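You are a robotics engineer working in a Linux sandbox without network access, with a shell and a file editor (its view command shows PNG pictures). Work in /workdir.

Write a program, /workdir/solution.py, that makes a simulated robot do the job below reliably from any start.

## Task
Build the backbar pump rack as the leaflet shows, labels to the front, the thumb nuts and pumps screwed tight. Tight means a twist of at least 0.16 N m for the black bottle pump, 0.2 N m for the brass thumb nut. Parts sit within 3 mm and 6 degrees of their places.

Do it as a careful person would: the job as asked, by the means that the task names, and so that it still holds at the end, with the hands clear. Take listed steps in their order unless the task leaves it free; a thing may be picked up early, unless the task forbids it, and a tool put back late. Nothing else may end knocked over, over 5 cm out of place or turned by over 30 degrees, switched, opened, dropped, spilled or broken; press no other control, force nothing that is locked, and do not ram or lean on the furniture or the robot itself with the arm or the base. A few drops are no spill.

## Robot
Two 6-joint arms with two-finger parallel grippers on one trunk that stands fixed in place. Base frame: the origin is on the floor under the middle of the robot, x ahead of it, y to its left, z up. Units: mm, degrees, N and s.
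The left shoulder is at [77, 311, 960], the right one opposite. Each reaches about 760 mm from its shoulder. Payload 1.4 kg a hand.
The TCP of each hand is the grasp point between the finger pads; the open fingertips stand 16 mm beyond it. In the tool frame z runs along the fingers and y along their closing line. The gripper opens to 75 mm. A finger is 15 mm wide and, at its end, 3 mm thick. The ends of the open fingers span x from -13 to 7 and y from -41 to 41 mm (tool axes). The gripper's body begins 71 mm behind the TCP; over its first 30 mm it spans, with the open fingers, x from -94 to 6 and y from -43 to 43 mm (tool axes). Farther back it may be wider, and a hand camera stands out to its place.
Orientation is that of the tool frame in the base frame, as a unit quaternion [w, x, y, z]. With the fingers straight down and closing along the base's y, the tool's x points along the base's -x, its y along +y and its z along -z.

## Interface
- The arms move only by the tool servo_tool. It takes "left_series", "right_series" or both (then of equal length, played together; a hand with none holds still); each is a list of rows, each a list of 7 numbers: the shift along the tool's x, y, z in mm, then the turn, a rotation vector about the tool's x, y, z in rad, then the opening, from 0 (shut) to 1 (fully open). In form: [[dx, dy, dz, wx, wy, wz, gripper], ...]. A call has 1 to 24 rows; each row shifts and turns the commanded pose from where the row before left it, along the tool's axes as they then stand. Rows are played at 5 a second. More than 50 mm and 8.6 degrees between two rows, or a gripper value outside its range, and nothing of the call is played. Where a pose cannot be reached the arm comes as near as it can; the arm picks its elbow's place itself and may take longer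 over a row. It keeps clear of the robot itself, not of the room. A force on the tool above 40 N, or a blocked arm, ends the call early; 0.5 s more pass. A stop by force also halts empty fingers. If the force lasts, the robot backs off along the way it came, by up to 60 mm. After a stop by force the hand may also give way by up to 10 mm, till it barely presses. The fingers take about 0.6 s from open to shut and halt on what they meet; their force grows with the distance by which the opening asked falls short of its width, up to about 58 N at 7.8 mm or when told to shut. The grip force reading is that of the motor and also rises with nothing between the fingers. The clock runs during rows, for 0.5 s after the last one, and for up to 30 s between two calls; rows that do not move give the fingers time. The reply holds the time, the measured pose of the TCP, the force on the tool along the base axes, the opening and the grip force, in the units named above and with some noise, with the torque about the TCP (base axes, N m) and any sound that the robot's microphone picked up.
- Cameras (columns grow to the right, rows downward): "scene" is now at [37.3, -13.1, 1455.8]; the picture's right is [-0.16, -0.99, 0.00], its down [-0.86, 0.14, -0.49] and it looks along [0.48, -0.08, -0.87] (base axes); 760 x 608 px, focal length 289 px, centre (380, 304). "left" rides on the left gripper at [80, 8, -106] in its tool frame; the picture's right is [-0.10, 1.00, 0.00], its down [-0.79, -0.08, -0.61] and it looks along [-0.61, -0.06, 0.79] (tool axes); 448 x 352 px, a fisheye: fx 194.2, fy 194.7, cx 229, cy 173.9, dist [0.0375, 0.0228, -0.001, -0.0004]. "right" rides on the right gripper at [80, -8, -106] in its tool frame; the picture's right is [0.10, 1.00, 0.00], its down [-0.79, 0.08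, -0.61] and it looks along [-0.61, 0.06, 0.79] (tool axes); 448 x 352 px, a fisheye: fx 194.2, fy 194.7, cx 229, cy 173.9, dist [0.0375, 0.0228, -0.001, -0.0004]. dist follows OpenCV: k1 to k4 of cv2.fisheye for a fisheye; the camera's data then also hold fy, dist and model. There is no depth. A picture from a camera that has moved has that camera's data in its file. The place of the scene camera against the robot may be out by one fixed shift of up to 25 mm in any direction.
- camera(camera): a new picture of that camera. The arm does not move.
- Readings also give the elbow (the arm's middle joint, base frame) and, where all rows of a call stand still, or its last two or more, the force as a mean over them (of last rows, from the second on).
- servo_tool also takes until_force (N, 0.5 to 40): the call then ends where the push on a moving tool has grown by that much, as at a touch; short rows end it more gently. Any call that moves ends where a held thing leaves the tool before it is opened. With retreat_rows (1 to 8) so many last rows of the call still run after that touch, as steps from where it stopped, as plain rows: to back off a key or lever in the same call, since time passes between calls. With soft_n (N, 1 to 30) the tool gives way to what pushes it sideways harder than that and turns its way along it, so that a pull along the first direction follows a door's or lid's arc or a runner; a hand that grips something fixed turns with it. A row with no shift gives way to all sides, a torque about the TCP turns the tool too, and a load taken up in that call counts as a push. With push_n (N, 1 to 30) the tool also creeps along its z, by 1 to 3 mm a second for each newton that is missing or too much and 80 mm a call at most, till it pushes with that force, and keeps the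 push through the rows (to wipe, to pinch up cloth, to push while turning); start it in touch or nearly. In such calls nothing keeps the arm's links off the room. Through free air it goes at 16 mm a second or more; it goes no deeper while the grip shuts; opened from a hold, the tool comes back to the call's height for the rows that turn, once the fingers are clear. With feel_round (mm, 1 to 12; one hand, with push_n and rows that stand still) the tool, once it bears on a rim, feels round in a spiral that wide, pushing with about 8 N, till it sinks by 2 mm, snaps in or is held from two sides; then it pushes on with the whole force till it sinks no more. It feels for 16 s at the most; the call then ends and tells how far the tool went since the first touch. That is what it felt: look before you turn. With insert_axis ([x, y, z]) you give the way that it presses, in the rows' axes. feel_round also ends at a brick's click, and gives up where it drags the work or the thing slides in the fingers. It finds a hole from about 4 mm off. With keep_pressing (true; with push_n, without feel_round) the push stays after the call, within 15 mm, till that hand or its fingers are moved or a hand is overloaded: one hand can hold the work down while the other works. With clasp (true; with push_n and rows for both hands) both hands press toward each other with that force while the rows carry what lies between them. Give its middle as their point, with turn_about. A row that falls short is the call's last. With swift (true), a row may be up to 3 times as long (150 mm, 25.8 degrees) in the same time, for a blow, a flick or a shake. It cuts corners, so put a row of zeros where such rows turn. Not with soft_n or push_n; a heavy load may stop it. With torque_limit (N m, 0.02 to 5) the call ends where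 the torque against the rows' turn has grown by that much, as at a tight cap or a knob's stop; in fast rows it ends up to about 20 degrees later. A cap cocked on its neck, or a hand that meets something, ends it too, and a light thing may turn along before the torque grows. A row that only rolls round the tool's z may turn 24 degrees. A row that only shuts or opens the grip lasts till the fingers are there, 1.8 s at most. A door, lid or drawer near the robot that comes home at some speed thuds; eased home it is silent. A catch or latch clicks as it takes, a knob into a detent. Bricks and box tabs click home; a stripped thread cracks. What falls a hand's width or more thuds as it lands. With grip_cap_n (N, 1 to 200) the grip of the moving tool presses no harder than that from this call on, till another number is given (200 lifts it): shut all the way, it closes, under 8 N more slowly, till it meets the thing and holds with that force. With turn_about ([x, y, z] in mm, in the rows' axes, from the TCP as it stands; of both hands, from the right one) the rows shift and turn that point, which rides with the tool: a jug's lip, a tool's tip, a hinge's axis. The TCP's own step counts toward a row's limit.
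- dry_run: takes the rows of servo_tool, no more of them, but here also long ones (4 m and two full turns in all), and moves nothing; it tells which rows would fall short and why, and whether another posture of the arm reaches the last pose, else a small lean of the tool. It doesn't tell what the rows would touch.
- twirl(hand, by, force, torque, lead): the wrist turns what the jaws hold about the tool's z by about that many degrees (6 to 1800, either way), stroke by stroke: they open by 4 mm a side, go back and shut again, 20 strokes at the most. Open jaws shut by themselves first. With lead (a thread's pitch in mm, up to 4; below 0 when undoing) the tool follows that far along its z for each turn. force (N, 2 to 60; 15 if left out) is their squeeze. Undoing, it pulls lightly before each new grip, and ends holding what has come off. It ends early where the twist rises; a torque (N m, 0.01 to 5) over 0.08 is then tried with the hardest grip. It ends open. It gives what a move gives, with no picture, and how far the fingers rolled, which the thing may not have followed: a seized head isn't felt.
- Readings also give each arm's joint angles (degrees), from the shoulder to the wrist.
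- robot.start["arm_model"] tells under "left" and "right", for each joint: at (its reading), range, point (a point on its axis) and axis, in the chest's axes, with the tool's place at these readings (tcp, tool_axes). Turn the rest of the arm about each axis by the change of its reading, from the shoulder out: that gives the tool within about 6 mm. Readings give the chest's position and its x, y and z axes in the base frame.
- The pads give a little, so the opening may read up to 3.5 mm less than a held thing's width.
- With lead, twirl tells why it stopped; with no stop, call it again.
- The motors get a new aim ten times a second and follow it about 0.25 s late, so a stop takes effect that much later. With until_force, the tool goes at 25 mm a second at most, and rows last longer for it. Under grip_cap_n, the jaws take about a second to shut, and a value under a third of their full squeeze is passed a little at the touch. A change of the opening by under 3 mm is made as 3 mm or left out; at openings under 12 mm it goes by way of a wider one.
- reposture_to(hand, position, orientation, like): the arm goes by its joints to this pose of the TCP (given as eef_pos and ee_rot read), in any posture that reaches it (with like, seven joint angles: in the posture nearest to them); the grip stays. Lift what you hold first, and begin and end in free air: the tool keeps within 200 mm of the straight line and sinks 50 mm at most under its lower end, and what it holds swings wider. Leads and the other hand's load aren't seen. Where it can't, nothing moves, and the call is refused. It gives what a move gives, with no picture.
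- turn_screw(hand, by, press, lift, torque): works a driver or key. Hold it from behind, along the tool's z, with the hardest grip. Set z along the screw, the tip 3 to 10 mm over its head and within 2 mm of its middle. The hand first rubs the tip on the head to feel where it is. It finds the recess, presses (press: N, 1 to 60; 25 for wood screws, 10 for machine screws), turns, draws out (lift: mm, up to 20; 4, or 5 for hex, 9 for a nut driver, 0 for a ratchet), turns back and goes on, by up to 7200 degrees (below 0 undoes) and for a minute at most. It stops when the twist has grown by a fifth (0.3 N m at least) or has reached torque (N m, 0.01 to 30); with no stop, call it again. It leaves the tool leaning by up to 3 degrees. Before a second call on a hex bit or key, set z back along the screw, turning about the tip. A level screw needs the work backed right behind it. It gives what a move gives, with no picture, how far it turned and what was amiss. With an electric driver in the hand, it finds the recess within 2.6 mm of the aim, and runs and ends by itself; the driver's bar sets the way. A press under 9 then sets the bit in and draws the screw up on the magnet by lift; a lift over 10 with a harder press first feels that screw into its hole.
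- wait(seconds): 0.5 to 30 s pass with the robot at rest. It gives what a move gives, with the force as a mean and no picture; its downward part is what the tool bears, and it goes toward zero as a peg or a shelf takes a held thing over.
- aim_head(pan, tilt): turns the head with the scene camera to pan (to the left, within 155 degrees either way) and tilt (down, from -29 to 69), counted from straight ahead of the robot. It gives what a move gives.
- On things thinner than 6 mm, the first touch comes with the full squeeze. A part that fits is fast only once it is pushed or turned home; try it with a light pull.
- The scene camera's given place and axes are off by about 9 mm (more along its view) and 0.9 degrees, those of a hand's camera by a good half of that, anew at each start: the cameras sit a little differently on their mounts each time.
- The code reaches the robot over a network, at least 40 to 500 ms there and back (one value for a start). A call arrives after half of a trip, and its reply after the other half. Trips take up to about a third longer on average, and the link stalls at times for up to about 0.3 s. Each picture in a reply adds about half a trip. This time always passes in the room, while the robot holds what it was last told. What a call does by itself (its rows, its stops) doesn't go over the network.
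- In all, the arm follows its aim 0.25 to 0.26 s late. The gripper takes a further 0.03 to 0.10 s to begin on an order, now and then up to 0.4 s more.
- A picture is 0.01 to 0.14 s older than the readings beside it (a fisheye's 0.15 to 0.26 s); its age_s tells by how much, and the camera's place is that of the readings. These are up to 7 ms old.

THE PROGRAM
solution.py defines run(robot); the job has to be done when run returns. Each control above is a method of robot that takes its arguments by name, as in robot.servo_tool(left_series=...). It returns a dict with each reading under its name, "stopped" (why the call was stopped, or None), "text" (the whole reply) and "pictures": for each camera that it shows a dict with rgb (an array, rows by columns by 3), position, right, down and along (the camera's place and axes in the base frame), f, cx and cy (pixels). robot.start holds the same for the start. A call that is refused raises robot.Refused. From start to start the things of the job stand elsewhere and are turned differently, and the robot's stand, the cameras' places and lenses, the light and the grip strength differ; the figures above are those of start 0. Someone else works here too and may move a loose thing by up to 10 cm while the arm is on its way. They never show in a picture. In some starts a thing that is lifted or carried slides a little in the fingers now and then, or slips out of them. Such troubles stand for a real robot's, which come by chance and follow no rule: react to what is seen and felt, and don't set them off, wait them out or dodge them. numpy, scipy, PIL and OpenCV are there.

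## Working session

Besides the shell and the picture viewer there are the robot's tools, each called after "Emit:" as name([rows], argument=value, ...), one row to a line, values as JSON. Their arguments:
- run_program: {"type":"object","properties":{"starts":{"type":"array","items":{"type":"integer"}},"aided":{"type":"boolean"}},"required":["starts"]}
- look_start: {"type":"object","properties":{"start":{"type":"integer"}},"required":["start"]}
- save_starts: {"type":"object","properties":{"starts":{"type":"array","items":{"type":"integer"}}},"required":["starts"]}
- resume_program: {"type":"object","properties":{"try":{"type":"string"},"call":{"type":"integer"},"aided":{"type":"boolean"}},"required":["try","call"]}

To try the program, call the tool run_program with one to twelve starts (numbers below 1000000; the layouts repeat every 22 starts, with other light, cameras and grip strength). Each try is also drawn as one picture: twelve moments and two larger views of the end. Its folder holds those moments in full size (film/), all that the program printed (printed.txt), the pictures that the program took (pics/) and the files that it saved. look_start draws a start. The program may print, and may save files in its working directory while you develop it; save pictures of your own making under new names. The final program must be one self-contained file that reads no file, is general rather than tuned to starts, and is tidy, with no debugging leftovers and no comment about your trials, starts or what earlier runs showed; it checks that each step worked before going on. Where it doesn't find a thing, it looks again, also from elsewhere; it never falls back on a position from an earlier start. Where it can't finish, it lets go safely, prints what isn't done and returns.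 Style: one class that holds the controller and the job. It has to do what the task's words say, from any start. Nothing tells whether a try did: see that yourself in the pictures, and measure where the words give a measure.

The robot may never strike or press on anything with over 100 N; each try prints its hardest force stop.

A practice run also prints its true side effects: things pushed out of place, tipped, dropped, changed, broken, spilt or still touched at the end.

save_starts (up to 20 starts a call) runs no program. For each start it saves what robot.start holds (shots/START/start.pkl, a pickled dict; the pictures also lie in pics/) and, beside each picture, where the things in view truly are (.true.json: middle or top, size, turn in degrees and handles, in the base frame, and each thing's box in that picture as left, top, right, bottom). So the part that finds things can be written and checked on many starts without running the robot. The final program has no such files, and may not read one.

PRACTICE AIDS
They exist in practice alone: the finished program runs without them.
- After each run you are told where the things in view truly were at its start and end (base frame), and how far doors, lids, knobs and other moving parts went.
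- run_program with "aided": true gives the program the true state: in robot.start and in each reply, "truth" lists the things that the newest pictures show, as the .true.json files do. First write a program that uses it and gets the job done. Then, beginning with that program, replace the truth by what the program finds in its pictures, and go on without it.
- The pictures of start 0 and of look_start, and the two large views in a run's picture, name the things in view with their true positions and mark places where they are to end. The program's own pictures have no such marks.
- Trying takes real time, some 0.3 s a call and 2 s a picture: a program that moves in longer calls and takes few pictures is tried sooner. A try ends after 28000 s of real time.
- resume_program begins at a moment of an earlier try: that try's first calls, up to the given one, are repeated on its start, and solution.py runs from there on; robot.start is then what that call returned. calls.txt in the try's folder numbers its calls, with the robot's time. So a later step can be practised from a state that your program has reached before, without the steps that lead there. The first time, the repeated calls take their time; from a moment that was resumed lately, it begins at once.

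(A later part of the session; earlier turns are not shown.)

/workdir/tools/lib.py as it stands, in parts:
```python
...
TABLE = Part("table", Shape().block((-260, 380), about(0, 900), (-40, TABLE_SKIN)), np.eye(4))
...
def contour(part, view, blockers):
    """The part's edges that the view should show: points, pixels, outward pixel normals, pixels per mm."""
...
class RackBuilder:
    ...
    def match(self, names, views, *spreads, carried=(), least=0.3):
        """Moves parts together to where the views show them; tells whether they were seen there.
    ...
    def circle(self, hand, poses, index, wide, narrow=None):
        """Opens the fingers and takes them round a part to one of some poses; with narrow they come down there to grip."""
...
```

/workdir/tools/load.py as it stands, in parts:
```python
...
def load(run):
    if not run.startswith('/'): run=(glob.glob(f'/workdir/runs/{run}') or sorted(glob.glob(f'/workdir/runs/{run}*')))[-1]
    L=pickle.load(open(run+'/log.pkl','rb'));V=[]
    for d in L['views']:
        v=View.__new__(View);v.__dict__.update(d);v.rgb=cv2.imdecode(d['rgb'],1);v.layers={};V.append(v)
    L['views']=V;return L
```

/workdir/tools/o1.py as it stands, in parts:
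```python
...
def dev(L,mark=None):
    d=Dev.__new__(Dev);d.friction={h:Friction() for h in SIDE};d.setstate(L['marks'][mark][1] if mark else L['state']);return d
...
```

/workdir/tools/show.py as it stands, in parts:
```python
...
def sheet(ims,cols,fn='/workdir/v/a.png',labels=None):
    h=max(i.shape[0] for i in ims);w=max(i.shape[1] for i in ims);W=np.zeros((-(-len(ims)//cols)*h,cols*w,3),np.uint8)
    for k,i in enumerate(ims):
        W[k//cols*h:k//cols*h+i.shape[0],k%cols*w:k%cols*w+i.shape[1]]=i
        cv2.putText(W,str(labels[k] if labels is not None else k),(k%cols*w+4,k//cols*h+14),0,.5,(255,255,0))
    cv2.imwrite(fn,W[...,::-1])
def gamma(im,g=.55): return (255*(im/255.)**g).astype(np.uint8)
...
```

```bash
cd /workdir; sed -n 974,1130p runs/036_start35/log.txt | cut -c1-200 | grep -v "settle"
```

```text
=== STEP 9 ['pan']
MARK step 9 call 1174
1174 2133 plan pan right [ 1.53  3.09 73.27 73.27] 10.64 40.0 2.5
1178 2144 match pan 1 [0.93] 32.4 [ 0.12  3.94  0.46  0.04 -0.   -0.02] [0.49 1.3  0.67]
1178 2144 match pan 1 [0.92] 33.1 [ 0.02  0.23  0.09  0.01 -0.   -0.03] [0.41 0.94 0.45]
1180 2149 match pan 1 [0.86] 32.7 [-0.13 -4.57 -0.09 -0.01  0.   -0.12] [0.45 0.3  0.33]
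1180 2149 match pan 2 [0.74] 54.14 [ 0.09 -0.09 -0.04  0.    0.    0.02] [0.36 0.42 0.32]
1182 2154 match pan 1 [0.82] 35.92 [-0.14 -1.15 -0.11 -0.01 -0.   -0.27] [0.32 0.29 0.29]
1182 2154 match pan 3 [0.77] 90.41 [ 0.05  0.52 -0.01 -0.01 -0.    0.23] [0.28 0.31 0.26]
1185 2160 match pan 1 [0.65] 28.42 [ 1.06  0.47  0.22  0.   -0.    0.72] [0.21 1.77 0.25]
1185 2160 match pan 3 [0.74] 93.11 [-0.97 -0.34 -0.04 -0.01 -0.   -0.98] [0.23 0.31 0.23]
1187 2164 neared 1.11
1188 2165 closed 2.0 34.8
1190 2167 in hand pan 0.53 19.61 [ 0.    0.13  1.38  0.13 -0.4   1.57] [0.39 0.27 0.5  0.58 0.23 0.25] 2.0
1193 2175 in hand pan 0.58 23.73 [0.   0.19 0.16 0.03 0.79 2.21] [0.4  0.29 0.51 0.57 0.22 0.2 ] 2.0
1193 2175 match rack 1 [0.54 0.42 0.36 0.6  0.81 0.96 0.75 0.53 0.12] 177.26 [ 0.28  0.8  -0.01  0.15  0.08 -0.32] [0.11 0.25 0.11]
   ERR pan [2.3 4.  1.9] tilt 1 0.8 az 88 rack [524.0, 15.0, 801.0] -90.0
1197 2180 in hand pan 0.69 24.79 [-0.05 -0.17  0.57 -0.02 -0.36  0.92] [0.35 0.27 0.54 0.58 0.28 0.22] 2.0
1197 2180 match rack 1 [0.57 0.4  0.41 0.64 0.87 0.   0.56 0.69 0.  ] 170.4 [-0.4  -0.19  0.32  0.    0.05  0.04] [0.1  0.24 0.11]
   ERR pan [1.6 4.9 1.8] tilt 1 1.0 az 88 rack [524.0, 15.0, 801.0] -90.0
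1202 2188 touched 0 [-0.4  0. ] 0.63 [-0.1  -0.44 -2.16] [ 0.26  0.38  0.53 -0.64 -0.05  0.29]
1203 2189 lowered [ 1.59  2.24  5.84  0.68  0.44 -0.19] [ 0.73  0.54  1.77 -2.35  1.08 -0.5 ]
1204 2191 lowered [ 2.85  4.1   4.49  1.24  0.34 -0.54] [ 0.3   0.66  0.22 -0.07  0.45 -1.22]
1205 2193 lowered [ 2.68  5.33  3.83  1.58  0.23 -0.24] [ 0.34  0.77 -0.3   0.45  0.79 -0.95]
1205 2193 entered 0 [ 5.32 -2.72 -5.18]
1212 2199 match rack 1 [0.59 0.44 0.46 0.43 0.82 0.   0.41 0.89 0.   0.47] 243.61 [ 0.72 -0.47  0.04  0.01 -0.03 -0.15] [0.09 0.26 0.1 ]
1212 2199 match rack 1 [0.62 0.48 0.42 0.42 0.83 0.   0.57 0.71 0.   0.42] 247.24 [ 0.68 -1.28 -0.03  0.1  -0.28 -0.21] [0.09 0.19 0.11]
1212 2199 match pan 1 [0.6] 27.49 [ 0.43  0.    1.33  1.18  0.02 -0.24] [0.22 0.7  0.48]
DONE 2199 pan [ 0.43  0.    1.33  1.18  0.02 -0.24] <503 27 760 y-90 t2> <524 15 801 y-90 t0>
=== STEP 10 ['grate']
MARK step 10 call 1212
1212 2199 plan grate right [ 7.    9.53 59.44 59.9 ] -59.33 45.0 12.4
1215 2207 match grate 1 [0.85] 74.19 [ 1.84  0.2   0.28  0.01 -0.   -0.24] [0.34 0.47 0.63]
1215 2207 match grate 1 [0.85] 74.15 [-0.02 -0.04  0.08  0.   -0.   -0.  ] [0.29 0.4  0.45]
1217 2210 match grate 1 [0.81] 65.71 [-0.25  0.04 -0.04 -0.02 -0.    0.13] [0.17 0.23 0.36]
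1217 2210 match grate 2 [0.84] 140.48 [ 0.08 -0.03  0.07 -0.01 -0.   -0.05] [0.27 0.31 0.35]
1219 2215 match grate 1 [0.64] 54.46 [-1.24 -0.78 -0.26 -0.    0.    0.17] [0.27 0.26 0.37]
1219 2215 match grate 3 [0.78] 197.86 [ 0.81  0.58 -0.04 -0.03  0.   -0.04] [0.22 0.24 0.3 ]
1222 2221 match grate 1 [0.67] 57.88 [-0.62  0.42 -0.45 -0.02 -0.01  0.09] [0.36 0.17 0.17]
1222 2221 match grate 3 [0.7] 176.72 [ 0.41 -0.22 -0.05 -0.03 -0.   -0.05] [0.22 0.21 0.23]
1225 2226 neared 0.82
1226 2227 closed 12.0 32.5
1231 2231 in hand grate 0.71 47.44 [-0.32 -0.15  1.98 -0.36  0.41 -0.13] [0.32 0.29 0.16 0.27 0.43 0.64] 12.0
1233 2238 in hand grate 0.46 31.13 [-0.16 -0.07  2.08 -0.57  0.4  -0.03] [0.32 0.35 0.21 0.28 0.51 0.6 ] 12.0
1233 2238 match rack 1 [0.6  0.07 0.41 0.72 0.55 0.   0.39 0.   0.   0.28] 243.39 [-0.36 -2.02 -0.64 -0.02 -0.05  0.11] [0.21 0.14 0.14]
1233 2238 match pan 1 [0.44] 18.03 [ 0.53 -0.05  0.07 -0.12  0.03  1.25] [0.31 0.45 0.19]
   ERR grate [ 2.4  0.3 -0.2] tilt 2 1.4 az 28 rack [524.0, 15.0, 801.0] -90.0
1237 2242 in hand grate 0.46 30.49 [-0.17 -0.05  2.15 -0.46  0.7  -0.03] [0.34 0.36 0.21 0.27 0.48 0.63] 12.0
1237 2242 match rack 1 [0.51 0.22 0.34 0.72 0.62 0.   0.42 0.   0.   0.5 ] 217.98 [ 0.45  0.54  1.25 -0.03 -0.05  0.28] [0.21 0.13 0.13]
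1237 2242 match rack 1 [0.51 0.37 0.35 0.72 0.7  0.   0.29 0.   0.   0.33] 216.98 [ 0.48  0.95  1.27  0.19 -0.41  0.15] [0.25 0.13 0.13]
1237 2242 match pan 1 [0.53] 19.53 [ 0.22  0.27  0.01 -0.02  0.01  0.09] [0.3  0.36 0.19]
   ERR grate [2.9 0.7 0.8] tilt 2 1.7 az 29 rack [524.0, 15.0, 801.0] -90.0
1247 2260 touched 0 [-0.4  0. ] 1.55 [ 2.64 -1.54  1.77] [ 0.26  0.89  0.33 -0.34 -0.13  0.21]
1248 2262 wiggled [ 6.78 -3.44  2.74]
1258 2272 in hand grate 0.45 30.29 [-0.16 -0.04  2.07 -0.34  0.6  -0.17] [0.33 0.34 0.21 0.28 0.48 0.66] 12.0
1258 2272 match rack 1 [0.56 0.31 0.3  0.73 0.76 0.   0.26 0.   0.   0.5 ] 233.15 [-0.13 -1.9  -1.17  0.07 -0.05 -0.45] [0.2  0.12 0.13]
1258 2272 match pan 1 [0.5] 19.05 [0.14 0.01 0.03 0.01 0.01 0.15] [0.3  0.36 0.19]
   ERR grate [2.1 0.4 0.6] tilt 2 1.8 az 29 rack [524.0, 15.0, 801.0] -90.0
1262 2278 touched 1 [-0.4  0. ] 0.8 [-0.02 -0.73  0.03] [ 0.3   0.76  0.32 -0.51  0.08  0.23]
1263 2280 lowered [ 1.86 -0.78 13.19 -0.03 -0.28 -0.28] [ 0.43  1.22  1.01 -2.18  0.1  -0.31]
1264 2282 lowered [ 2.04 -0.92 12.96  0.02 -0.27 -0.5 ] [-0.11  1.16  0.61 -1.7  -0.89 -0.55]
1265 2284 lowered [ 2.91 -0.62 13.35  0.16 -0.49 -0.64] [-0.18  1.17  0.49 -1.42 -1.01 -0.67]
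1279 2296 in hand grate 0.41 27.43 [-0.07  0.06  1.99  0.2  -1.26 -0.46] [0.35 0.36 0.21 0.26 0.49 0.67] 12.0
1279 2296 in hand grate 0.37 25.06 [ 0.27  0.17  3.37 -0.71 -4.61 -3.43] [0.79 0.56 0.3  0.41 0.67 1.02] 12.0
1279 2296 match rack 1 [0.54 0.07 0.36 0.73 0.69 0.   0.4  0.   0.   0.58] 218.81 [ 0.14  0.61  0.94  0.02 -0.05  0.11] [0.21 0.13 0.13]
1279 2296 match pan 1 [0.59] 20.07 [ 0.27 -0.38  0.05 -0.03  0.02  0.02] [0.32 0.3  0.18]
   ERR grate [ 2.3 -0.   0.8] tilt 2 1.1 az 29 rack [524.0, 15.0, 801.0] -90.0
1285 2306 touched 2 [-2.61  0.  ] 1.11 [-2.09 -0.63 -0.29] [ 0.32  0.73  0.3  -0.48 -0.01  0.25]
1286 2308 wiggled [ 0.3  -3.78 -2.09]
1287 2310 lowered [ 1.21 -0.97 11.96  0.04 -0.4  -0.16] [ 0.02  1.55 -0.31 -1.96 -0.81 -0.34]
1288 2312 lowered [ 1.78 -0.73 12.28  0.07 -0.21 -0.49] [-0.02  1.31  0.29 -1.95 -0.85 -0.56]
1289 2314 lowered [ 1.91 -0.08 12.45  0.14 -0.3  -0.23] [ 0.02  1.29  0.6  -1.65 -0.67 -0.4 ]
1304 2329 in hand grate 0.41 27.96 [ 0.05  0.11  2.02  0.24 -3.73 -0.64] [0.36 0.36 0.19 0.27 0.47 0.75] 12.0
1304 2329 in hand grate 0.42 28.22 [-0.02  0.02  2.03  0.25 -3.9  -1.  ] [0.81 0.55 0.27 0.34 0.51 0.99] 12.0
1304 2329 match rack 1 [0.51 0.34 0.33 0.73 0.59 0.   0.36 0.   0.   0.59] 218.24 [ 0.16  0.67  0.71 -0.02 -0.02  0.27] [0.21 0.13 0.12]
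1304 2329 match rack 1 [0.52 0.4  0.33 0.73 0.59 0.   0.25 0.   0.   0.58] 218.29 [ 0.26  0.72  0.77  0.02 -0.09  0.28] [0.26 0.14 0.13]
1304 2329 match pan 1 [0.57] 20.64 [ 0.03  0.04 -0.    0.    0.   -0.06] [0.32 0.33 0.18]
   ERR grate [2.2 0.5 1.6] tilt 3 1.7 az 29 rack [524.0, 15.0, 801.0] -90.0
1314 2345 touched 3 [1.81 0.  ] 1.72 [-1.19 -0.17 -1.87] [ 0.34  0.58  0.3  -0.6  -0.07  0.29]
1315 2347 lowered [ 0.76  0.01  9.63 -0.48 -0.41 -0.14] [ 0.37  1.03  1.1  -2.23 -0.3   0.  ]
1316 2349 lowered [ 0.98  0.52  9.26 -0.23 -0.63 -0.09] [-0.18  1.41  0.6  -1.8  -1.27  0.95]
1317 2351 lowered [ 1.26  1.6   9.68  0.16 -0.49 -0.09] [-0.06  1.39  0.   -1.43 -0.95 -0.33]
1318 2352 lowered [ 2.22  1.74  9.84  0.1  -0.55 -0.18] [-0.08  1.25  0.18 -1.48 -1.04 -0.29]
1329 2363 in hand grate 0.15 10.0 [-0.   -0.02  2.17  0.17 -1.17 -0.24] [0.39 0.37 0.27 0.4  0.86 1.23] 12.0
1329 2363 in hand grate 0.45 29.3 [-0.32  0.04  1.82  0.51 -9.55 -0.99] [1.05 0.56 0.27 0.35 0.48 1.32] 12.0
1329 2363 match rack 1 [0.51 0.36 0.36 0.72 0.66 0.   0.17 0.   0.   0.25] 202.33 [-0.91  0.73 -0.34  0.07 -0.08  0.01] [0.22 0.13 0.12]
1329 2363 match rack 1 [0.51 0.35 0.35 0.72 0.64 0.   0.18 0.   0.   0.3 ] 206.28 [-0.4   0.89 -0.25  0.17 -0.32 -0.01] [0.26 0.14 0.13]
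1329 2363 match pan 1 [0.55] 20.27 [ 0.97 -0.26  0.17 -0.05  0.07  0.44] [0.34 0.35 0.18]
   ERR grate [1.4 0.1 1. ] tilt 6 5.6 az 29 rack [524.0, 15.0, 801.0] -90.0
1334 2372 touched 4 [-0.4  1.7] 1.03 [-0.95  1.39 -1.05] [ 0.22  0.64  0.29 -0.47 -0.26  0.26]
1335 2374 wiggled [ 1.74 -1.15 -3.04]
1336 2376 lowered [ 2.45  1.17  9.81  0.25 -0.78  0.09] [ 0.03  1.27 -0.48 -1.05 -0.82  0.91]
1337 2378 lowered [ 3.71  1.59 10.04  0.38 -0.86 -0.29] [-0.23  1.24 -0.2  -0.87 -1.09 -0.36]
1338 2380 lowered [ 3.98  3.24 10.21  0.7  -0.49 -0.34] [-0.14  1.15  0.09 -0.84 -0.87 -0.79]
1353 2394 in hand grate 0.52 16.8 [ 0.   -0.03  0.47  0.6  -6.77  0.39] [0.4  0.39 0.32 0.46 0.75 1.48] 12.0
1353 2394 TROUBLE the grate has slid in the fingers
MARK trouble 10 0 call 1353
1361 2408 in hand grate 0.83 26.47 [ 0.01  0.    0.5   0.67 -6.59 -0.01] [0.4  0.31 0.23 0.41 0.62 1.5 ] 12.0
```

```bash
cd /workdir; sed -n 516,545p runs/036_start35/log.txt | cut -c1-200; echo; sed -n 1125,1460p runs/036_start27/log.txt | grep -vE "settle|in hand|match rack" | cut -c1-170 | head -90
```

```text
=== STEP 6 ['pump 1', 'pump 2', 'pump 3']
MARK step 6 call 756
756 1346 plan pump 3 left [ 5.4   9.34 32.26 44.37] -7.69 60.0 32.0
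758 1353 match pump 3 1 [0.63] 81.7 [ 1.66 -0.88  0.94  0.01  0.01  0.41] [1.07 0.19 0.55]
758 1353 match pump 3 1 [0.63] 81.7 [-0.32  0.01  0.23  0.    0.    0.03] [0.78 0.19 0.39]
760 1357 match pump 3 1 [0.55] 67.47 [ 0.34  1.42  0.06  0.    0.   -0.24] [0.3  0.51 0.46]
760 1357 match pump 3 2 [0.59] 149.18 [ 0.18 -1.03 -0.3   0.01  0.   -0.05] [0.38 0.31 0.31]
762 1362 match pump 3 1 [0.58] 75.74 [-1.11  0.71  0.24  0.    0.   -0.35] [0.6  0.58 0.42]
762 1362 match pump 3 3 [0.59] 225.81 [ 0.46 -0.35  0.03  0.01  0.01 -0.05] [0.3  0.24 0.24]
765 1368 match pump 3 1 [0.62] 70.02 [-0.68  0.45  0.95  0.    0.01  0.13] [0.76 0.22 0.13]
765 1368 match pump 3 3 [0.56] 202.06 [ 0.55  0.13 -0.34  0.01  0.01 -0.04] [0.28 0.24 0.2 ]
765 1368   settle 0 7.44 [ 1.23  0.39  0.    0.4  -2.18  0.22] [ 0.  0.  0. -0.  0. -0.]
765 1368   settle 0 7.44 [-0.77  0.3  -7.44  0.32 -1.02  0.23] [ 0.    1.45  0.   -0.58  0.   -0.39]
766 1370   settle 1 -5.08 [ 0.86 -0.02  5.08  0.04 -2.61  0.46] [ 0.   -0.96  0.    0.33  0.    0.  ]
767 1372   settle 2 -5.96 [ 1.45  0.07  5.96  0.08 -2.94  0.48] [ 0.  -0.9  0.   0.   0.   0. ]
768 1374   settle 3 -6.33 [ 1.06 -0.99  6.33  0.1  -2.96  0.34] [ 0.   -1.16  0.    0.38 -0.34  0.  ]
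769 1376   settle 4 -6.81 [ 1.77 -0.45  6.81  0.54 -3.21  0.71] [ 0.   -1.05  0.    0.    0.    0.73]
770 1378   settle 5 -5.84 [ 1.18 -0.8   5.84  1.06 -3.13  0.29] [ 0.   -1.02  0.    0.24 -0.28  0.  ]
771 1379   settle 6 -5.4 [ 1.03 -0.68  5.4   1.1  -3.08  0.31] [ 0.   -0.96  0.    0.25 -0.24  0.  ]
772 1381   settle 7 -6.11 [ 0.87  0.88  6.11  1.39 -3.16  0.75] [ 0.   -1.22  0.    0.54  0.   -1.07]
773 1383   settle 8 -7.35 [ 2.63 -0.06  7.35  0.62 -3.6   1.21] [ 0.   -1.19  0.    0.    0.    0.  ]
773 1383 neared 5.8
774 1384 closed 45.4 40.3
774 1384 TROUBLE the fingers missed the pump 3
MARK trouble 6 0 call 774
823 1462 match rack 18 [0.73 0.54 0.58 0.65 0.72 0.56] 9401.43 [-0.14 -0.33  0.1  -0.11 -0.03 -0.11] [0.14 0.13 0.13]
823 1462 match pump 1 18 [0.5] 1000.15 [ 0.72 -0.56 -0.36 -0.03  0.01  0.3 ] [0.27 0.22 0.22]
823 1462 match pump 2 18 [0.48] 798.22 [ 0.71  0.02 -0.69 -0.07  0.02  0.02] [0.24 0.23 0.22]
823 1462 match pump 3 18 [0.36] 569.41 [-1.52 -1.58 -1.4  -0.    0.03 -0.67] [0.25 0.26 0.25]
823 1462 match pan 18 [0.73] 334.34 [-0.26 -0.37  0.88  0.01 -0.01  0.21] [0.35 0.47 0.4 ]

=== STEP 11 ['purple tag']
MARK step 11 call 963
963 1868 plan purple tag left [ 7.08  9.87 45.68 47.  ] -17.88 30.0 50.0
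966 1880 match purple tag 1 [0.76] 33.61 [-0.75  0.03 -0.07 -0.01  0.    0.3 ] [0.48 0.47 0.73]
966 1880 match purple tag 1 [0.76] 33.62 [-0.01 -0.02 -0.02 -0.    0.    0.03] [0.38 0.43 0.49]
968 1883 match purple tag 1 [0.7] 30.94 [ 0.07  0.71  0.02  0.    0.   -0.4 ] [0.3  0.49 0.48]
968 1883 match purple tag 2 [0.72] 63.34 [-0.08 -0.18  0.07 -0.    0.   -0.02] [0.32 0.37 0.41]
970 1888 match purple tag 1 [0.75] 33.19 [ 0.39 -0.5  -0.02  0.    0.   -0.02] [0.22 0.57 0.48]
970 1888 match purple tag 3 [0.72] 95.31 [-0.29  0.32  0.09 -0.    0.01 -0.05] [0.24 0.31 0.35]
973 1894 match purple tag 1 [0.71] 27.03 [-0.26  1.18  0.06  0.    0.   -0.15] [0.75 0.23 0.34]
973 1894 match purple tag 3 [0.7] 88.66 [ 0.33 -0.39 -0.07  0.01  0.    0.25] [0.26 0.28 0.28]
975 1898 neared 1.18
976 1900 closed 49.4 20.1
   ERR purple tag [ 1.3 -3.1 -1. ] tilt 0 0.3 az 1 rack [572.0, -35.0, 801.0] -90.0
   ERR purple tag [ 2.1 -3.7 -0.6] tilt 1 1.0 az 2 rack [572.0, -35.0, 801.0] -90.0
985 1911 touched 0 [-0.4  0. ] 0.27 [-0.27 -0.15  1.02] [ 0.02  1.45  0.14 -0.29 -0.04 -0.13]
986 1913 wiggled [ 5.38 -1.29  0.93]
   ERR purple tag [ 2.5 -3.7 -1. ] tilt 0 0.8 az 2 rack [572.0, -35.0, 801.0] -90.0
997 1932 touched 1 [-0.4  0. ] 0.48 [-0.02 -0.25  0.88] [-0.02  1.36  0.21 -0.19 -0.06 -0.22]
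998 1934 wiggled [ 3.97 -1.79  1.07]
   ERR purple tag [ 2.9 -2.7 -0.4] tilt 1 0.8 az 2 rack [572.0, -35.0, 801.0] -90.0
1004 1942 touched 2 [-1.7  0. ] 0.27 [-0.9  -0.23  1.35] [-0.01  1.55 -0.2   0.04 -0.06 -0.12]
1005 1944 wiggled [-0.69  0.57  0.36]
   ERR purple tag [ 2.4 -3.5 -0.9] tilt 2 1.3 az 2 rack [572.0, -35.0, 801.0] -90.0
1013 1958 touched 3 [0.9 0. ] 0.26 [ 0.96 -0.59  1.47] [-0.07  1.51 -0.01 -0.16 -0.    0.03]
1014 1960 wiggled [ 4.69 -1.85  2.  ]
   ERR purple tag [ 3.9 -3.3 -0.5] tilt 1 3.2 az 2 rack [572.0, -35.0, 801.0] -90.0
1023 1974 touched 4 [-0.4  1. ] 0.45 [-0.12  0.95  1.32] [-0.06  1.54 -0.19 -0.02 -0.06 -0.2 ]
1024 1976 wiggled [ 4.3  -0.15  1.31]
   ERR purple tag [ 3.2 -3.2 -0.1] tilt 4 1.5 az 3 rack [572.0, -35.0, 801.0] -90.0
1030 1985 touched 5 [-0.4 -1. ] 0.44 [ 0.53 -0.43  0.88] [ 0.05  1.35  0.16 -0.28  0.04 -0.14]
1031 1987 wiggled [ 2.94 -2.83  1.26]
   ERR purple tag [ 2.7 -3.3 -0.4] tilt 4 4.3 az 2 rack [572.0, -35.0, 801.0] -90.0
1038 1997 touched 6 [-0.4  0. ] 0.47 [-0.36  0.09  1.09] [ 0.1   1.48 -0.24  0.05  0.07  0.07]
1039 1999 wiggled [-0.64 -2.05  1.02]
   ERR purple tag [ 2.4 -3.2 -0.7] tilt 1 0.9 az 3 rack [572.0, -35.0, 801.0] -90.0
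1045 2008 touched 7 [-1.7  0. ] 0.24 [-0.81 -0.52  1.69] [-0.02  1.47 -0.17  0.13 -0.05 -0.07]
1046 2010 wiggled [ 2.72 -1.18  2.37]
   ERR purple tag [ 2.9 -3.1 -1.2] tilt 2 1.7 az 3 rack [572.0, -35.0, 801.0] -90.0
1051 2018 touched 8 [0.9 0. ] 0.39 [ 2.12 -0.56  2.31] [-0.02  1.39  0.22 -0.27  0.1  -0.03]
1052 2020 wiggled [ 6.25 -2.93  2.49]
   ERR purple tag [ 4.  -3.2 -0.4] tilt 0 2.1 az 2 rack [572.0, -35.0, 801.0] -90.0
1061 2034 touched 9 [-0.4  1. ] 0.53 [0.4  0.94 0.85] [-0.06  1.38 -0.03  0.06  0.04 -0.11]
1062 2036 wiggled [ 2.68 -0.38  1.44]
   ERR purple tag [ 3.5 -3.1 -1.1] tilt 3 3.4 az 3 rack [572.0, -35.0, 801.0] -90.0
1069 2047 touched 10 [-0.4 -1. ] 0.31 [ 0.58 -1.08  2.06] [-0.01  1.54 -0.14  0.04  0.15  0.04]
1070 2049 wiggled [ 1.96 -4.01  1.89]
   ERR purple tag [ 2.6 -2.7 -1.1] tilt 1 1.3 az 2 rack [572.0, -35.0, 801.0] -90.0
1077 2060 touched 11 [-1.7 -1. ] 0.26 [-0.93 -1.31  1.52] [ 0.03  1.5  -0.06  0.05  0.11  0.04]
1078 2062 wiggled [ 1.6  -3.    2.39]
   ERR purple tag [ 3.3 -2.7 -1. ] tilt 1 1.6 az 3 rack [572.0, -35.0, 801.0] -90.0
1087 2076 touched 12 [-1.7  1. ] 0.32 [-1.17  1.57  0.37] [ 0.02  1.42 -0.25  0.27  0.19  0.08]
1088 2078 wiggled [-1.57  0.9   0.44]
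   ERR purple tag [ 2.8 -3.2 -0.9] tilt 2 1.2 az 2 rack [572.0, -35.0, 801.0] -90.0
1097 2093 touched 13 [0.9 1. ] 0.41 [1.89 0.78 1.99] [-0.04  1.56 -0.05  0.13  0.13  0.04]
1098 2095 wiggled [6.05 0.98 2.15]
   ERR purple tag [ 3.4 -2.9 -1.6] tilt 2 2.0 az 3 rack [572.0, -35.0, 801.0] -90.0
1105 2106 touched 14 [ 0.9 -1. ] 0.3 [ 1.87 -1.44  2.57] [ 0.06  1.64 -0.12 -0.18  0.26 -0.02]
1106 2108 wiggled [ 6.19 -2.47  2.45]
   ERR purple tag [ 4.1 -2.2 -0.8] tilt 1 3.9 az 3 rack [572.0, -35.0, 801.0] -90.0
1113 2119 touched 15 [-3.  0.] 0.67 [-3.02  0.31  0.53] [-0.06  1.43 -0.14 -0.17  0.14 -0.01]
1114 2121 wiggled [-2.58  0.77  0.59]
   ERR purple tag [ 3.1 -3.3 -1. ] tilt 6 5.7 az 3 rack [572.0, -35.0, 801.0] -90.0
1125 2140 touched 16 [2.2 0. ] 0.66 [ 3.28 -0.29  1.9 ] [-0.08  1.54 -0.02  0.05  0.2  -0.06]
1126 2142 wiggled [ 5.11 -3.41  2.32]
   ERR purple tag [ 3.7 -3.  -1.7] tilt 1 0.9 az 2 rack [572.0, -35.0, 801.0] -90.0
1135 2156 touched 17 [-3.  1.] 0.47 [-2.59  0.75  0.6 ] [-0.03  1.39 -0.01 -0.05  0.18 -0.03]
1136 2158 wiggled [-1.58  1.41  0.52]
   ERR purple tag [ 2.7 -3.1 -1.6] tilt 2 2.1 az 2 rack [572.0, -35.0, 801.0] -90.0
1145 2173 touched 18 [-3. -1.] 0.36 [-2.17 -1.35  1.89] [-0.06  1.64 -0.27  0.28  0.21  0.01]
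1146 2175 wiggled [ 0.3  -1.61  1.94]
   ERR purple tag [ 4.2 -3.1 -1.5] tilt 1 3.4 az 2 rack [572.0, -35.0, 801.0] -90.0
1157 2193 touched 19 [ 2.2 -1. ] 0.66 [ 3.97 -1.31  2.83] [-0.01  1.64 -0.21  0.28  0.53 -0.  ]
1158 2195 wiggled [ 6.7   1.33 -0.08]
   ERR purple tag [ 3.6 -2.6 -1.1] tilt 5 4.7 az 3 rack [572.0, -35.0, 801.0] -90.0
1171 2217 touched 20 [2.2 1. ] 0.85 [2.54 1.54 1.93] [-0.04  1.49  0.17 -0.28  0.31 -0.08]
1172 2219 wiggled [5.14 0.17 1.87]
   ERR purple tag [ 3.1 -2.8 -1.8] tilt 2 2.0 az 3 rack [572.0, -35.0, 801.0] -90.0
1184 2239 touched 21 [-0.4 -2. ] 0.69 [-0.35 -1.48  1.04] [-0.12  1.42  0.06 -0.13  0.39  0.02]
1185 2241 wiggled [ 3.11 -1.8   2.08]
   ERR purple tag [ 3.6 -2.2 -1.9] tilt 1 1.3 az 3 rack [572.0, -35.0, 801.0] -90.0
1197 2262 touched 22 [-0.4  2. ] 0.52 [-0.38  2.85  0.8 ] [-0.01  1.58 -0.28  0.25  0.32 -0.07]
1198 2264 wiggled [-0.69  2.23  0.74]
   ERR purple tag [ 3.3 -3.2 -1.2] tilt 2 2.3 az 3 rack [572.0, -35.0, 801.0] -90.0
1208 2280 touched 23 [-1.7 -2. ] 0.42 [-1.33 -2.03  0.87] [-0.04  1.53 -0.23  0.26  0.37 -0.15]
1209 2283 wiggled [ 2.43 -3.11  1.78]
   ERR purple tag [ 2.8 -2.8 -1.3] tilt 1 0.6 az 2 rack [572.0, -35.0, 801.0] -90.0
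1214 2290 touched 24 [-1.7  2. ] 0.32 [-2.61  2.46 -4.58] [-0.06  0.95 -0.31  0.46  0.36 -0.12]
1215 2292 lowered [-1.8   2.27  2.69  0.35  0.56 -0.05] [ 0.21  0.92  1.58 -2.4   0.94  0.37]
1216 2293 lowered [-1.9   2.34  2.28  0.37  0.6  -0.05] [ 0.08  1.08  1.5  -2.53  1.06  0.35]
```

```bash
cd /workdir; sed -n 1125,1175p runs/036_start27/log.txt | cut -c1-200; cat tools/tr.py; cat tools/o1.py; cat tools/load.py
```

```text
=== STEP 11 ['purple tag']
MARK step 11 call 963
963 1868 plan purple tag left [ 7.08  9.87 45.68 47.  ] -17.88 30.0 50.0
966 1880 match purple tag 1 [0.76] 33.61 [-0.75  0.03 -0.07 -0.01  0.    0.3 ] [0.48 0.47 0.73]
966 1880 match purple tag 1 [0.76] 33.62 [-0.01 -0.02 -0.02 -0.    0.    0.03] [0.38 0.43 0.49]
968 1883 match purple tag 1 [0.7] 30.94 [ 0.07  0.71  0.02  0.    0.   -0.4 ] [0.3  0.49 0.48]
968 1883 match purple tag 2 [0.72] 63.34 [-0.08 -0.18  0.07 -0.    0.   -0.02] [0.32 0.37 0.41]
970 1888 match purple tag 1 [0.75] 33.19 [ 0.39 -0.5  -0.02  0.    0.   -0.02] [0.22 0.57 0.48]
970 1888 match purple tag 3 [0.72] 95.31 [-0.29  0.32  0.09 -0.    0.01 -0.05] [0.24 0.31 0.35]
973 1894 match purple tag 1 [0.71] 27.03 [-0.26  1.18  0.06  0.    0.   -0.15] [0.75 0.23 0.34]
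973 1894 match purple tag 3 [0.7] 88.66 [ 0.33 -0.39 -0.07  0.01  0.    0.25] [0.26 0.28 0.28]
973 1894   settle 0 12.41 [ 4.44 -2.01  0.   -1.15 -1.3  -0.15] [ 0.   0.   0.  -1.3  0.5  0. ]
974 1896   settle 1 14.57 [ 0.57 -0.18  0.   -0.87 -0.43 -0.29] [ 0.  0.  0. -0.  0. -0.]
974 1896   settle 0 14.57 [ -3.34   3.6  -14.57   0.35   0.89  -0.28] [0.   1.79 0.   0.   0.36 1.24]
975 1898   settle 1 -1.02 [ 0.27 -0.89  1.02 -0.66 -0.39 -1.78] [ 0. -0.  0.  0.  0.  0.]
975 1898 neared 1.18
976 1900 closed 49.4 20.1
978 1901 in hand purple tag 0.78 28.17 [-0.05 -0.19  0.21 -0.13  0.87  0.21] [0.39 0.28 0.23 0.47 0.97 1.12] 49.4
980 1904 in hand purple tag 0.64 23.2 [-0.03 -0.27  0.16 -0.22  0.73  0.13] [0.39 0.29 0.26 0.49 1.15 1.19] 49.4
980 1904 match rack 1 [0.71 0.78 0.65 0.63 0.83 0.   0.59 0.43 0.   0.5  0.78 0.71] 464.01 [-0.2  -1.26 -0.87  0.01 -0.09 -0.22] [0.25 0.17 0.13]
   ERR purple tag [ 1.3 -3.1 -1. ] tilt 0 0.3 az 1 rack [572.0, -35.0, 801.0] -90.0
981 1905   settle 0 11.8 [ 2.96 -3.82  0.   -0.79 -1.4  -0.1 ] [ 0.    0.    0.   -1.04 -0.46  0.  ]
982 1907   settle 1 12.27 [-0.22 -0.17  0.    0.07 -0.73  0.06] [0. 0. 0. 0. 0. 0.]
983 1907 in hand purple tag 0.72 26.09 [-0.06 -0.13  0.21 -0.16  1.05  0.02] [0.39 0.32 0.23 0.48 1.   1.14] 49.4
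983 1907 match rack 1 [0.62 0.76 0.62 0.68 0.89 0.   0.47 0.5  0.   0.53 0.77 0.62] 395.5 [ 0.88 -0.73  0.76 -0.12 -0.08  0.23] [0.27 0.2  0.13]
   ERR purple tag [ 2.1 -3.7 -0.6] tilt 1 1.0 az 2 rack [572.0, -35.0, 801.0] -90.0
983 1907   settle 0 11.82 [ 0.05 -0.89  0.    0.01 -0.44  0.42] [0.   0.   0.   0.   0.   0.81]
984 1909   settle 1 11.75 [ 0.04  0.06  0.    0.5  -0.42 -0.46] [0. 0. 0. 0. 0. 0.]
985 1911 touched 0 [-0.4  0. ] 0.27 [-0.27 -0.15  1.02] [ 0.02  1.45  0.14 -0.29 -0.04 -0.13]
986 1913 wiggled [ 5.38 -1.29  0.93]
987 1915   settle 0 11.21 [-5.38  0.75  0.   -0.03  0.8   0.05] [ 0.    0.    0.    1.29 -0.6   0.31]
988 1916   settle 1 9.27 [ 0.76 -0.94  0.   -0.29 -0.55  0.23] [ 0.  0.  0. -0.  0.  0.]
989 1916 in hand purple tag 0.73 26.24 [-0.06 -0.13  0.18 -0.13  1.5  -0.02] [0.39 0.34 0.24 0.49 0.99 1.14] 49.4
989 1916 match rack 1 [0.61 0.8  0.57 0.67 0.89 0.   0.41 0.88 0.   0.54 0.91 0.67] 392.54 [ 0.13  0.34  0.2  -0.06 -0.06 -0.02] [0.27 0.19 0.13]
   ERR purple tag [ 2.5 -3.7 -1. ] tilt 0 0.8 az 2 rack [572.0, -35.0, 801.0] -90.0
989 1916   settle 0 9.18 [ 0.67 -0.54  0.   -0.33 -0.15  0.24] [ 0.   0.   0.  -0.2  0.   0. ]
990 1919   settle 1 8.83 [ 1.39 -0.47  0.   -0.31 -0.32  0.35] [ 0.    0.    0.   -0.35  0.11  0.  ]
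991 1920   settle 2 9.91 [-1.88  0.2   0.   -0.23  0.4   0.22] [ 0.    0.    0.    0.42 -0.25  0.  ]
992 1922   settle 3 8.75 [ 1.72  0.5   0.   -0.08 -0.43  0.52] [ 0.    0.    0.   -0.27  0.47  0.33]
993 1924   settle 4 9.0 [ 0.57 -1.47  0.   -0.45 -0.1  -0.13] [ 0.    0.    0.   -0.28 -0.27  0.  ]
994 1926   settle 5 9.59 [-1.23  0.72  0.    0.06  0.22 -0.01] [0.   0.   0.   0.34 0.   0.  ]
995 1928   settle 6 9.8 [-2.52  1.15  0.    0.22  0.47 -0.04] [0.   0.   0.   0.71 0.   0.37]
996 1930   settle 7 9.15 [ 0.32 -0.33  0.   -0.02 -0.15 -0.29] [0. 0. 0. 0. 0. 0.]
997 1932 touched 1 [-0.4  0. ] 0.48 [-0.02 -0.25  0.88] [-0.02  1.36  0.21 -0.19 -0.06 -0.22]
998 1934 wiggled [ 3.97 -1.79  1.07]
999 1935   settle 0 5.64 [-5.46  1.43  0.    0.17  0.71 -0.  ] [ 0.    0.    0.    1.33 -0.51  0.  ]
1000 1937   settle 1 4.01 [ 0.02 -1.02  0.   -0.17 -0.57  0.1 ] [0. 0. 0. 0. 0. 0.]
1001 1937 in hand purple tag 0.72 26.05 [-0.04 -0.08  0.15 -0.08  0.88  0.1 ] [0.39 0.31 0.25 0.49 1.13 1.18] 49.4
1001 1937 match rack 1 [0.59 0.78 0.41 0.65 0.9  0.   0.48 0.81 0.   0.62 0.96 0.61] 372.91 [ 0.01  0.13 -0.58 -0.02 -0.01 -0.2 ] [0.27 0.19 0.13]
   ERR purple tag [ 2.9 -2.7 -0.4] tilt 1 0.8 az 2 rack [572.0, -35.0, 801.0] -90.0
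1001 1937   settle 0 4.6 [ 0.77 -0.7   0.   -0.15 -1.26 -0.23] [ 0.    0.    0.   -0.24  0.    0.  ]
"""tr.py RUN:call[:part[:span]] ... last view at or before the call, with the state of the next mark"""
from o1 import *
ims=[];lab=[];cache={}
for a in sys.argv[1:]:
    run,call,*r=a.split(':');call=int(call)
    if run not in cache: cache={run:load('034_start'+run if run.isdigit() else run)}
    L=cache[run];m=min((k for k in L['marks'] if L['marks'][k][0]>=call),key=lambda k:L['marks'][k][0],default=None);d=dev(L,m)
    v=[v for v in L['views'] if v.call<=call][-1]
    P=list(d.parts.values());h=v.hand
    if d.held[h]: P.append(Part(d.held[h].name,d.held[h].shape,v.pose@inverse(v.mount)@d.held[h].pose))
    if r and r[0]:
        p=next(p for p in P if p.name==r[0].replace('_',' '));im,pj=pin(v,apply(p.pose,(0,0,15)),size=400,span=float(r[1]) if len(r)>1 else 90);im=gamma(im,.7)
        for q in P: dots(im,pj,contour(q,v,P+[TABLE])[1],(255,0,0) if q is p else (0,120,255),1.2)
    else:
        im=cv2.resize(gamma(v.rgb,.8),None,fx=1.5,fy=1.5,interpolation=cv2.INTER_CUBIC)
        for p in P:
            for q in contour(p,v,P+[TABLE])[2]: cv2.circle(im,tuple(((q*1.5+.25)*16).round().astype(int).tolist()),14,(255,0,0),-1,cv2.LINE_AA,4)
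        im=im[::-1,::-1].copy()
    ims.append(im);lab.append(f'{run}:{v.call}')
sheet(ims,4 if ims[0].shape[1]<500 else 2 if len(ims)<5 else 3,labels=lab)
from show import *
exec(open('devmix.py').read())
def dev(L,mark=None):
    d=Dev.__new__(Dev);d.friction={h:Friction() for h in SIDE};d.setstate(L['marks'][mark][1] if mark else L['state']);return d
def over(v,parts,at,span=80,size=450,g=.7,draw=True):
    im,pj=pin(v,at,size=size,span=span);im=gamma(im,g)
    if draw:
      for p in parts:
        i,P,*_=contour(p,v,parts);dots(im,pj,P,(255,0,0),1.2)
    return im
import pickle,glob,sys
from lib import *
np.set_printoptions(precision=2,suppress=True,linewidth=170)
def load(run):
    if not run.startswith('/'): run=(glob.glob(f'/workdir/runs/{run}') or sorted(glob.glob(f'/workdir/runs/{run}*')))[-1]
    L=pickle.load(open(run+'/log.pkl','rb'));V=[]
    for d in L['views']:
        v=View.__new__(View);v.__dict__.update(d);v.rgb=cv2.imdecode(d['rgb'],1);v.layers={};V.append(v)
    L['views']=V;return L
```

```bash
cd /workdir/tools; cat > tr2.py <<'E'
"""tr2.py RUN:call ... refit the view from the state of the mark before it (held part from the next mark if need be), big overlay"""
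from o1 import *
ims=[];lab=[];cache={}
for a in sys.argv[1:]:
    run,call,*r=a.split(':');call=int(call)
    if run not in cache: cache={run:load(run)}
    L=cache[run];m=max((k for k in L['marks'] if L['marks'][k][0]<=call),key=lambda k:L['marks'][k][0]);d=dev(L,m)
    v=[v for v in L['views'] if v.call<=call][-1];d.say=lambda *w:print(*w)
    for _ in range(3): d.match(d.built,[v],(1.2,1.2,.6,.12,.12,.4),(5,5,2,.3,.3,1.6))
    P=[d.parts[n] for n in d.built];k=2.6
    im=cv2.resize(gamma(v.rgb,.8),None,fx=k,fy=k,interpolation=cv2.INTER_CUBIC)
    for p in P:
        for q in contour(p,v,P+[TABLE])[2]: cv2.circle(im,tuple(((q*k+(k-1)/2)*16).round().astype(int).tolist()),20,(255,0,0),-1,cv2.LINE_AA,4)
    ims.append(im[::-1,::-1].copy());lab.append(f'{run}:{v.call}')
sheet(ims,1,labels=lab)
E
rm -f ../v/a.png; python3 tr2.py 036_start27:989
```

```text
match rack 1 [0.57 0.77 0.57 0.65 0.87 0.   0.47 0.87 0.   0.51 0.5  0.4 ] 380.2354718670249 [ 0.39 -1.44  0.21 -0.07 -0.07  0.03] [0.27 0.19 0.13]
match rack 1 [0.56 0.77 0.57 0.65 0.91 0.   0.44 0.88 0.   0.52 0.65 0.4 ] 386.4730527754873 [ 0.24 -0.3  -0.07 -0.06 -0.07  0.06] [0.26 0.19 0.12]
match rack 1 [0.57 0.77 0.55 0.67 0.89 0.   0.41 0.88 0.   0.51 0.6  0.54] 395.105350991711 [ 0.11  0.21 -0.03 -0.04 -0.06 -0.11] [0.26 0.18 0.12]
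```

View /workdir/v/a.png

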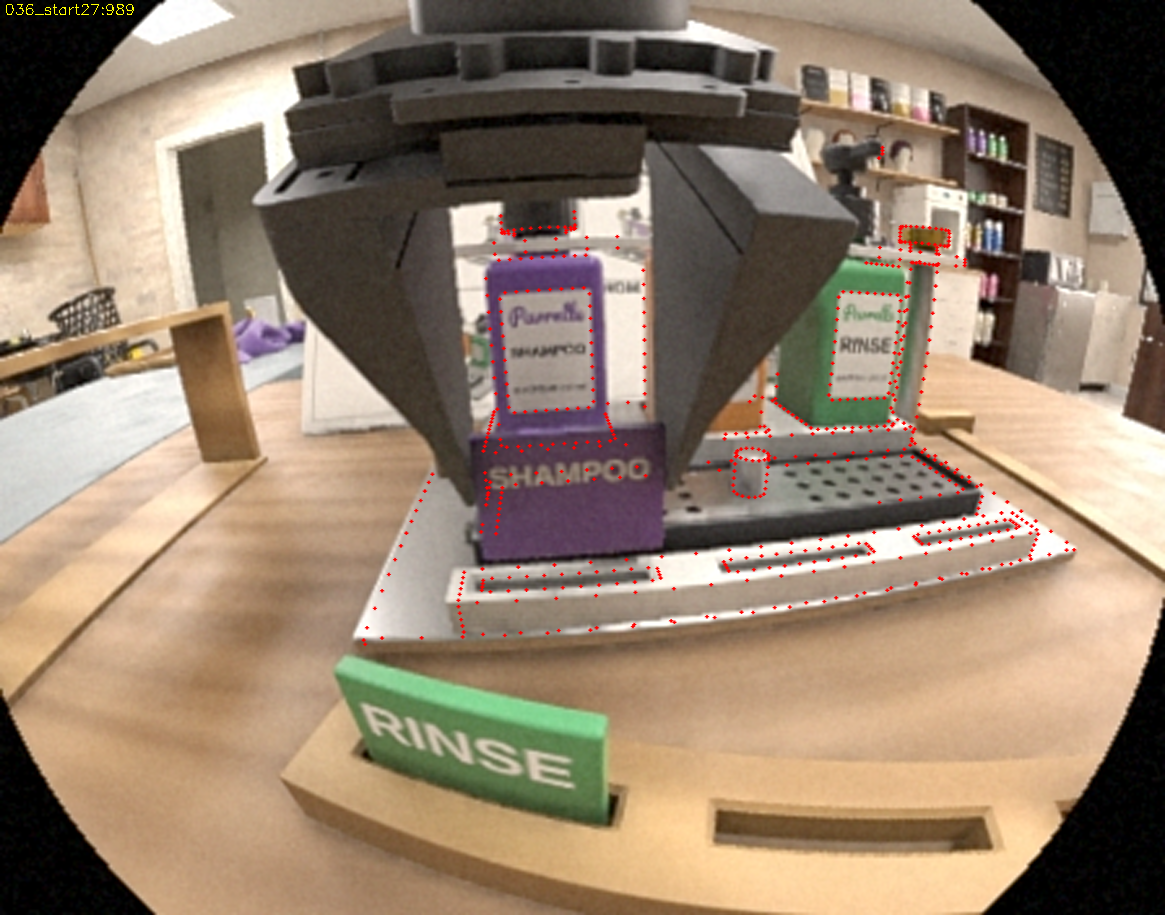

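```bash
cd /workdir/tools; cat q2.py; python3 q2.py 036_start35 763 774 | cut -c1-220; cat > q3.py <<'E'
from load import *
L=load(sys.argv[1]);a,b=int(sys.argv[2]),int(sys.argv[3])
for n,h,q,tr,run,side,free,edges,path,j,held in L['drives']:
    if a<=n<=b: print(n,h,'q',q,'trail',tr,'miss',path[-1]-j,'side',side,free,'edges',edges[:,1],edges[:,2],edges[:,3])
E
python3 q3.py 036_start35 755 775
```

```text
from o1 import *
s,a,b=sys.argv[1],int(sys.argv[2]),int(sys.argv[3])
L=pickle.load(open(f'/workdir/runs/{"034_start"+s if s.isdigit() else s}/log.pkl','rb'));C={c[0]:c for c in L['calls']};D={d[0]:d for d in L['drives']}
print('zeros',L['state'][0]['zeros'])
for n in range(a,b+1):
    c=C[n]
    if c[1]=='camera': print(n,'camera');continue
    h=c[2].get('hand') or ('left' if 'left_series' in c[2] else 'right');r=c[3]
    q=np.delete(r[h+'_joint angles'],2)
    print(n,c[1][:5],len(c[2].get(h+'_series',[])),r['time_s'],'q',q,'trail',D[n][3].round(1) if n in D else '','F',r[h+'_ft_force'],'gap',r[h+'_opening'],(r['stopped'] or '')[:50])
zeros {'left': array([ 0.56,  0.32, -0.79, -2.44,  0.25,  2.26]), 'right': array([-0.32,  0.53, -0.37, -0.76,  1.05,  3.88])}
763 servo 23 1367.3 q [ -4.5  -3.7 153.9 -26.1  78.3  -8.4] trail [ 0.9 -1.1 -0.8  0.3  0.9  0.9] F [-2.3, 0.2, -0.5] gap 48.2 
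764 servo 3 1368.4 q [ -3.7   4.3 150.2 -30.5  79.1  -7.8] trail [ 1.1 -1.  -0.2 -0.5  1.1  0.9] F [-2.2, 0.4, 1.1] gap 48.2 
765 camera
766 servo 6 1370.3 q [ -3.7   6.7 150.1 -31.   79.   -8.3] trail [ 0.6 -0.8 -0.2  1.   0.4  1. ] F [0.1, 0.0, 1.4] gap 48.2 
767 servo 6 1372.1 q [ -3.9   6.7 150.  -30.6  78.9  -8.3] trail [ 0.6 -0.8 -0.3  0.9  0.4  0.6] F [-0.8, -0.5, 1.0] gap 48.2 
768 servo 6 1373.9 q [ -4.1   6.8 150.  -30.7  78.9  -8.3] trail [ 0.7 -0.9 -0.3  0.6  0.3  0.6] F [-1.7, -0.5, 1.5] gap 48.2 
769 servo 6 1375.7 q [ -4.3   6.8 149.9 -30.3  78.1  -8.3] trail [ 0.8 -1.  -0.3  1.   0.2  0.6] F [-1.8, 0.1, 2.3] gap 48.2 
770 servo 6 1377.5 q [ -4.5   6.8 149.7 -30.4  78.1  -7.7] trail [ 0.6 -0.8 -0.3  0.5  0.4  1. ] F [0.8, -0.9, 0.7] gap 48.2 
771 servo 6 1379.3 q [ -4.4   6.8 149.7 -30.3  78.   -7.7] trail [ 0.4 -0.8 -0.4  1.2 -0.4  0.5] F [-1.7, -0.9, 0.9] gap 48.2 
772 servo 6 1381.1 q [ -4.5   7.  149.7 -30.3  77.5  -7.7] trail [ 0.6 -1.  -0.3  1.4  0.1  0.6] F [-0.9, -0.4, 2.4] gap 48.2 
773 servo 6 1382.9 q [ -4.5   6.9 149.6 -29.6  77.5  -8.6] trail [ 0.5 -0.9 -0.4  0.9  0.4  0.9] F [-0.8, -0.8, 2.4] gap 48.2 
774 servo 1 1384.4 q [ -4.6   6.8 149.6 -29.5  77.5  -8.6] trail  F [-2.3, -1.3, 1.0] gap 45.4 
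756 right q [-59.48  -0.73  87.34  81.17  89.5   -3.4 ] trail [-0.63  0.41  0.34 -0.32 -0.07  0.1 ] miss [-0.33  0.06  0.56 -0.45 -0.47 -0.43] side [-1.  1. -1.  1.  1.  1.] True edges [-0.8   0.36] [-0.23  0.63] [-0.89  0.14]
757 left q [  0.13 -10.91 134.7   18.09  88.77  -2.71] trail [ 1.09 -1.72  0.03  0.4   0.35  0.82] miss [ 0.29 -0.28  0.21  0.35  0.75  0.77] side [ 1. -1.  1. -1. -1. -1.] True edges [-1.42  0.18] [-1.01 -0.19] [0.06 1.03]
759 left q [ -9.68  16.7   95.87  61.04  66.51 -69.7 ] trail [ 0.21 -0.33 -0.78  0.83 -0.74  0.12] miss [ 0.21 -0.5   0.2  -0.21 -0.53 -0.07] side [-1.  1. -1.  1. -1. -1.] True edges [-1.51  0.18] [-0.99 -0.12] [0.1  1.06]
761 left q [ 17.59   4.06 117.41  38.92 123.97  53.62] trail [ 1.17 -1.47 -0.2   0.81  0.9   1.14] miss [ 0.3   0.09 -0.08  0.73  0.4   0.33] side [ 1. -1.  1. -1.  1.  1.] True edges [-1.56  0.18] [-0.92 -0.1 ] [0.08 0.99]
763 left q [ -4.48  -3.69 153.9  -26.08  78.3   -8.42] trail [ 0.87 -1.13 -0.84  0.29  0.91  0.92] miss [-0.01 -1.31  0.09  0.2   0.29  0.01] side [ 1.  1. -1. -1.  1.  1.] True edges [-1.54  0.19] [-0.93 -0.13] [0.1  1.05]
764 left q [ -3.65   4.29 150.24 -30.48  79.07  -7.83] trail [ 1.1  -0.96 -0.2  -0.54  1.15  0.9 ] miss [ 0.23 -1.15  0.71 -0.62  0.44 -0.01] side [ 1.  1. -1. -1.  1.  1.] True edges [-1.6   0.18] [-0.91 -0.12] [0.1  1.07]
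766 left q [ -3.75   6.68 150.1  -31.01  78.97  -8.3 ] trail [ 0.59 -0.77 -0.24  1.01  0.39  0.98] miss [ 0.   -0.95  0.15  0.02 -0.    0.08] side [0. 1. 0. 1. 0. 1.] True edges [-1.6   0.18] [-0.73 -0.06] [-0.08  1.01]
767 left q [ -3.89   6.71 150.   -30.61  78.89  -8.3 ] trail [ 0.63 -0.81 -0.3   0.93  0.37  0.57] miss [ 0.   -1.    0.1  -0.06  0.02  0.  ] side [0. 1. 0. 1. 0. 0.] True edges [-1.6   0.18] [-0.73 -0.06] [-0.08  1.01]
768 left q [ -4.08   6.88 149.92 -30.72  78.85  -8.3 ] trail [ 0.69 -0.89 -0.32  0.55  0.33  0.57] miss [ 0.17 -1.07  0.09  0.05  0.04  0.  ] side [0. 1. 0. 0. 0. 0.] True edges [-1.6   0.18] [-0.73 -0.06] [-0.09  0.99]
769 left q [ -4.34   6.88 149.84 -30.32  78.09  -8.33] trail [ 0.77 -0.99 -0.33  1.    0.17  0.6 ] miss [ 0.27 -1.17  0.07  0.03  0.42  0.  ] side [ 0.  1.  0.  1. -1.  0.] True edges [-1.6   0.18] [-0.73 -0.06] [-0.09  0.99]
770 left q [ -4.48   6.81 149.76 -30.36  78.05  -7.69] trail [ 0.62 -0.78 -0.33  0.47  0.41  1.04] miss [ 0.13 -0.97  0.08 -0.    0.04  0.12] side [0. 1. 0. 0. 0. 1.] True edges [-1.6   0.18] [-0.73 -0.06] [-0.09  0.99]
771 left q [ -4.39   6.74 149.74 -30.28  78.02  -7.66] trail [ 0.4  -0.78 -0.38  1.19 -0.38  0.54] miss [ 0.   -0.96  0.02  0.21 -0.25 -0.03] side [ 0.  1.  0.  1. -1.  0.] True edges [-1.6   0.18] [-0.73 -0.06] [-0.09  0.99]
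772 left q [ -4.48   6.99 149.65 -30.34  77.49  -7.69] trail [ 0.59 -1.03 -0.32  1.35  0.09  0.62] miss [ 0.   -1.2   0.09  0.31  0.28  0.  ] side [ 0.  1.  0.  1. -1.  0.] True edges [-1.6   0.18] [-0.73 -0.06] [-0.07  1.05]
773 left q [ -4.53   6.83 149.64 -29.59  77.49  -8.64] trail [ 0.55 -0.9  -0.39  0.93  0.39  0.88] miss [ 0.05 -1.06  0.01 -0.21  0.   -0.09] side [0. 1. 0. 1. 0. 1.] True edges [-1.6   0.18] [-0.73 -0.06] [-0.04  1.14]
775 left q [ -4.65   6.87 149.57 -29.6   77.53  -8.64] trail [ 0.55 -0.79 -0.35  0.58  0.38  0.57] miss [ 0.05 -0.08  0.04  0.03  0.   -0.  ] side [0. 0. 0. 0. 0. 0.] False edges [-1.6   0.18] [-0.73 -0.06] [-0.06  1.08]
```

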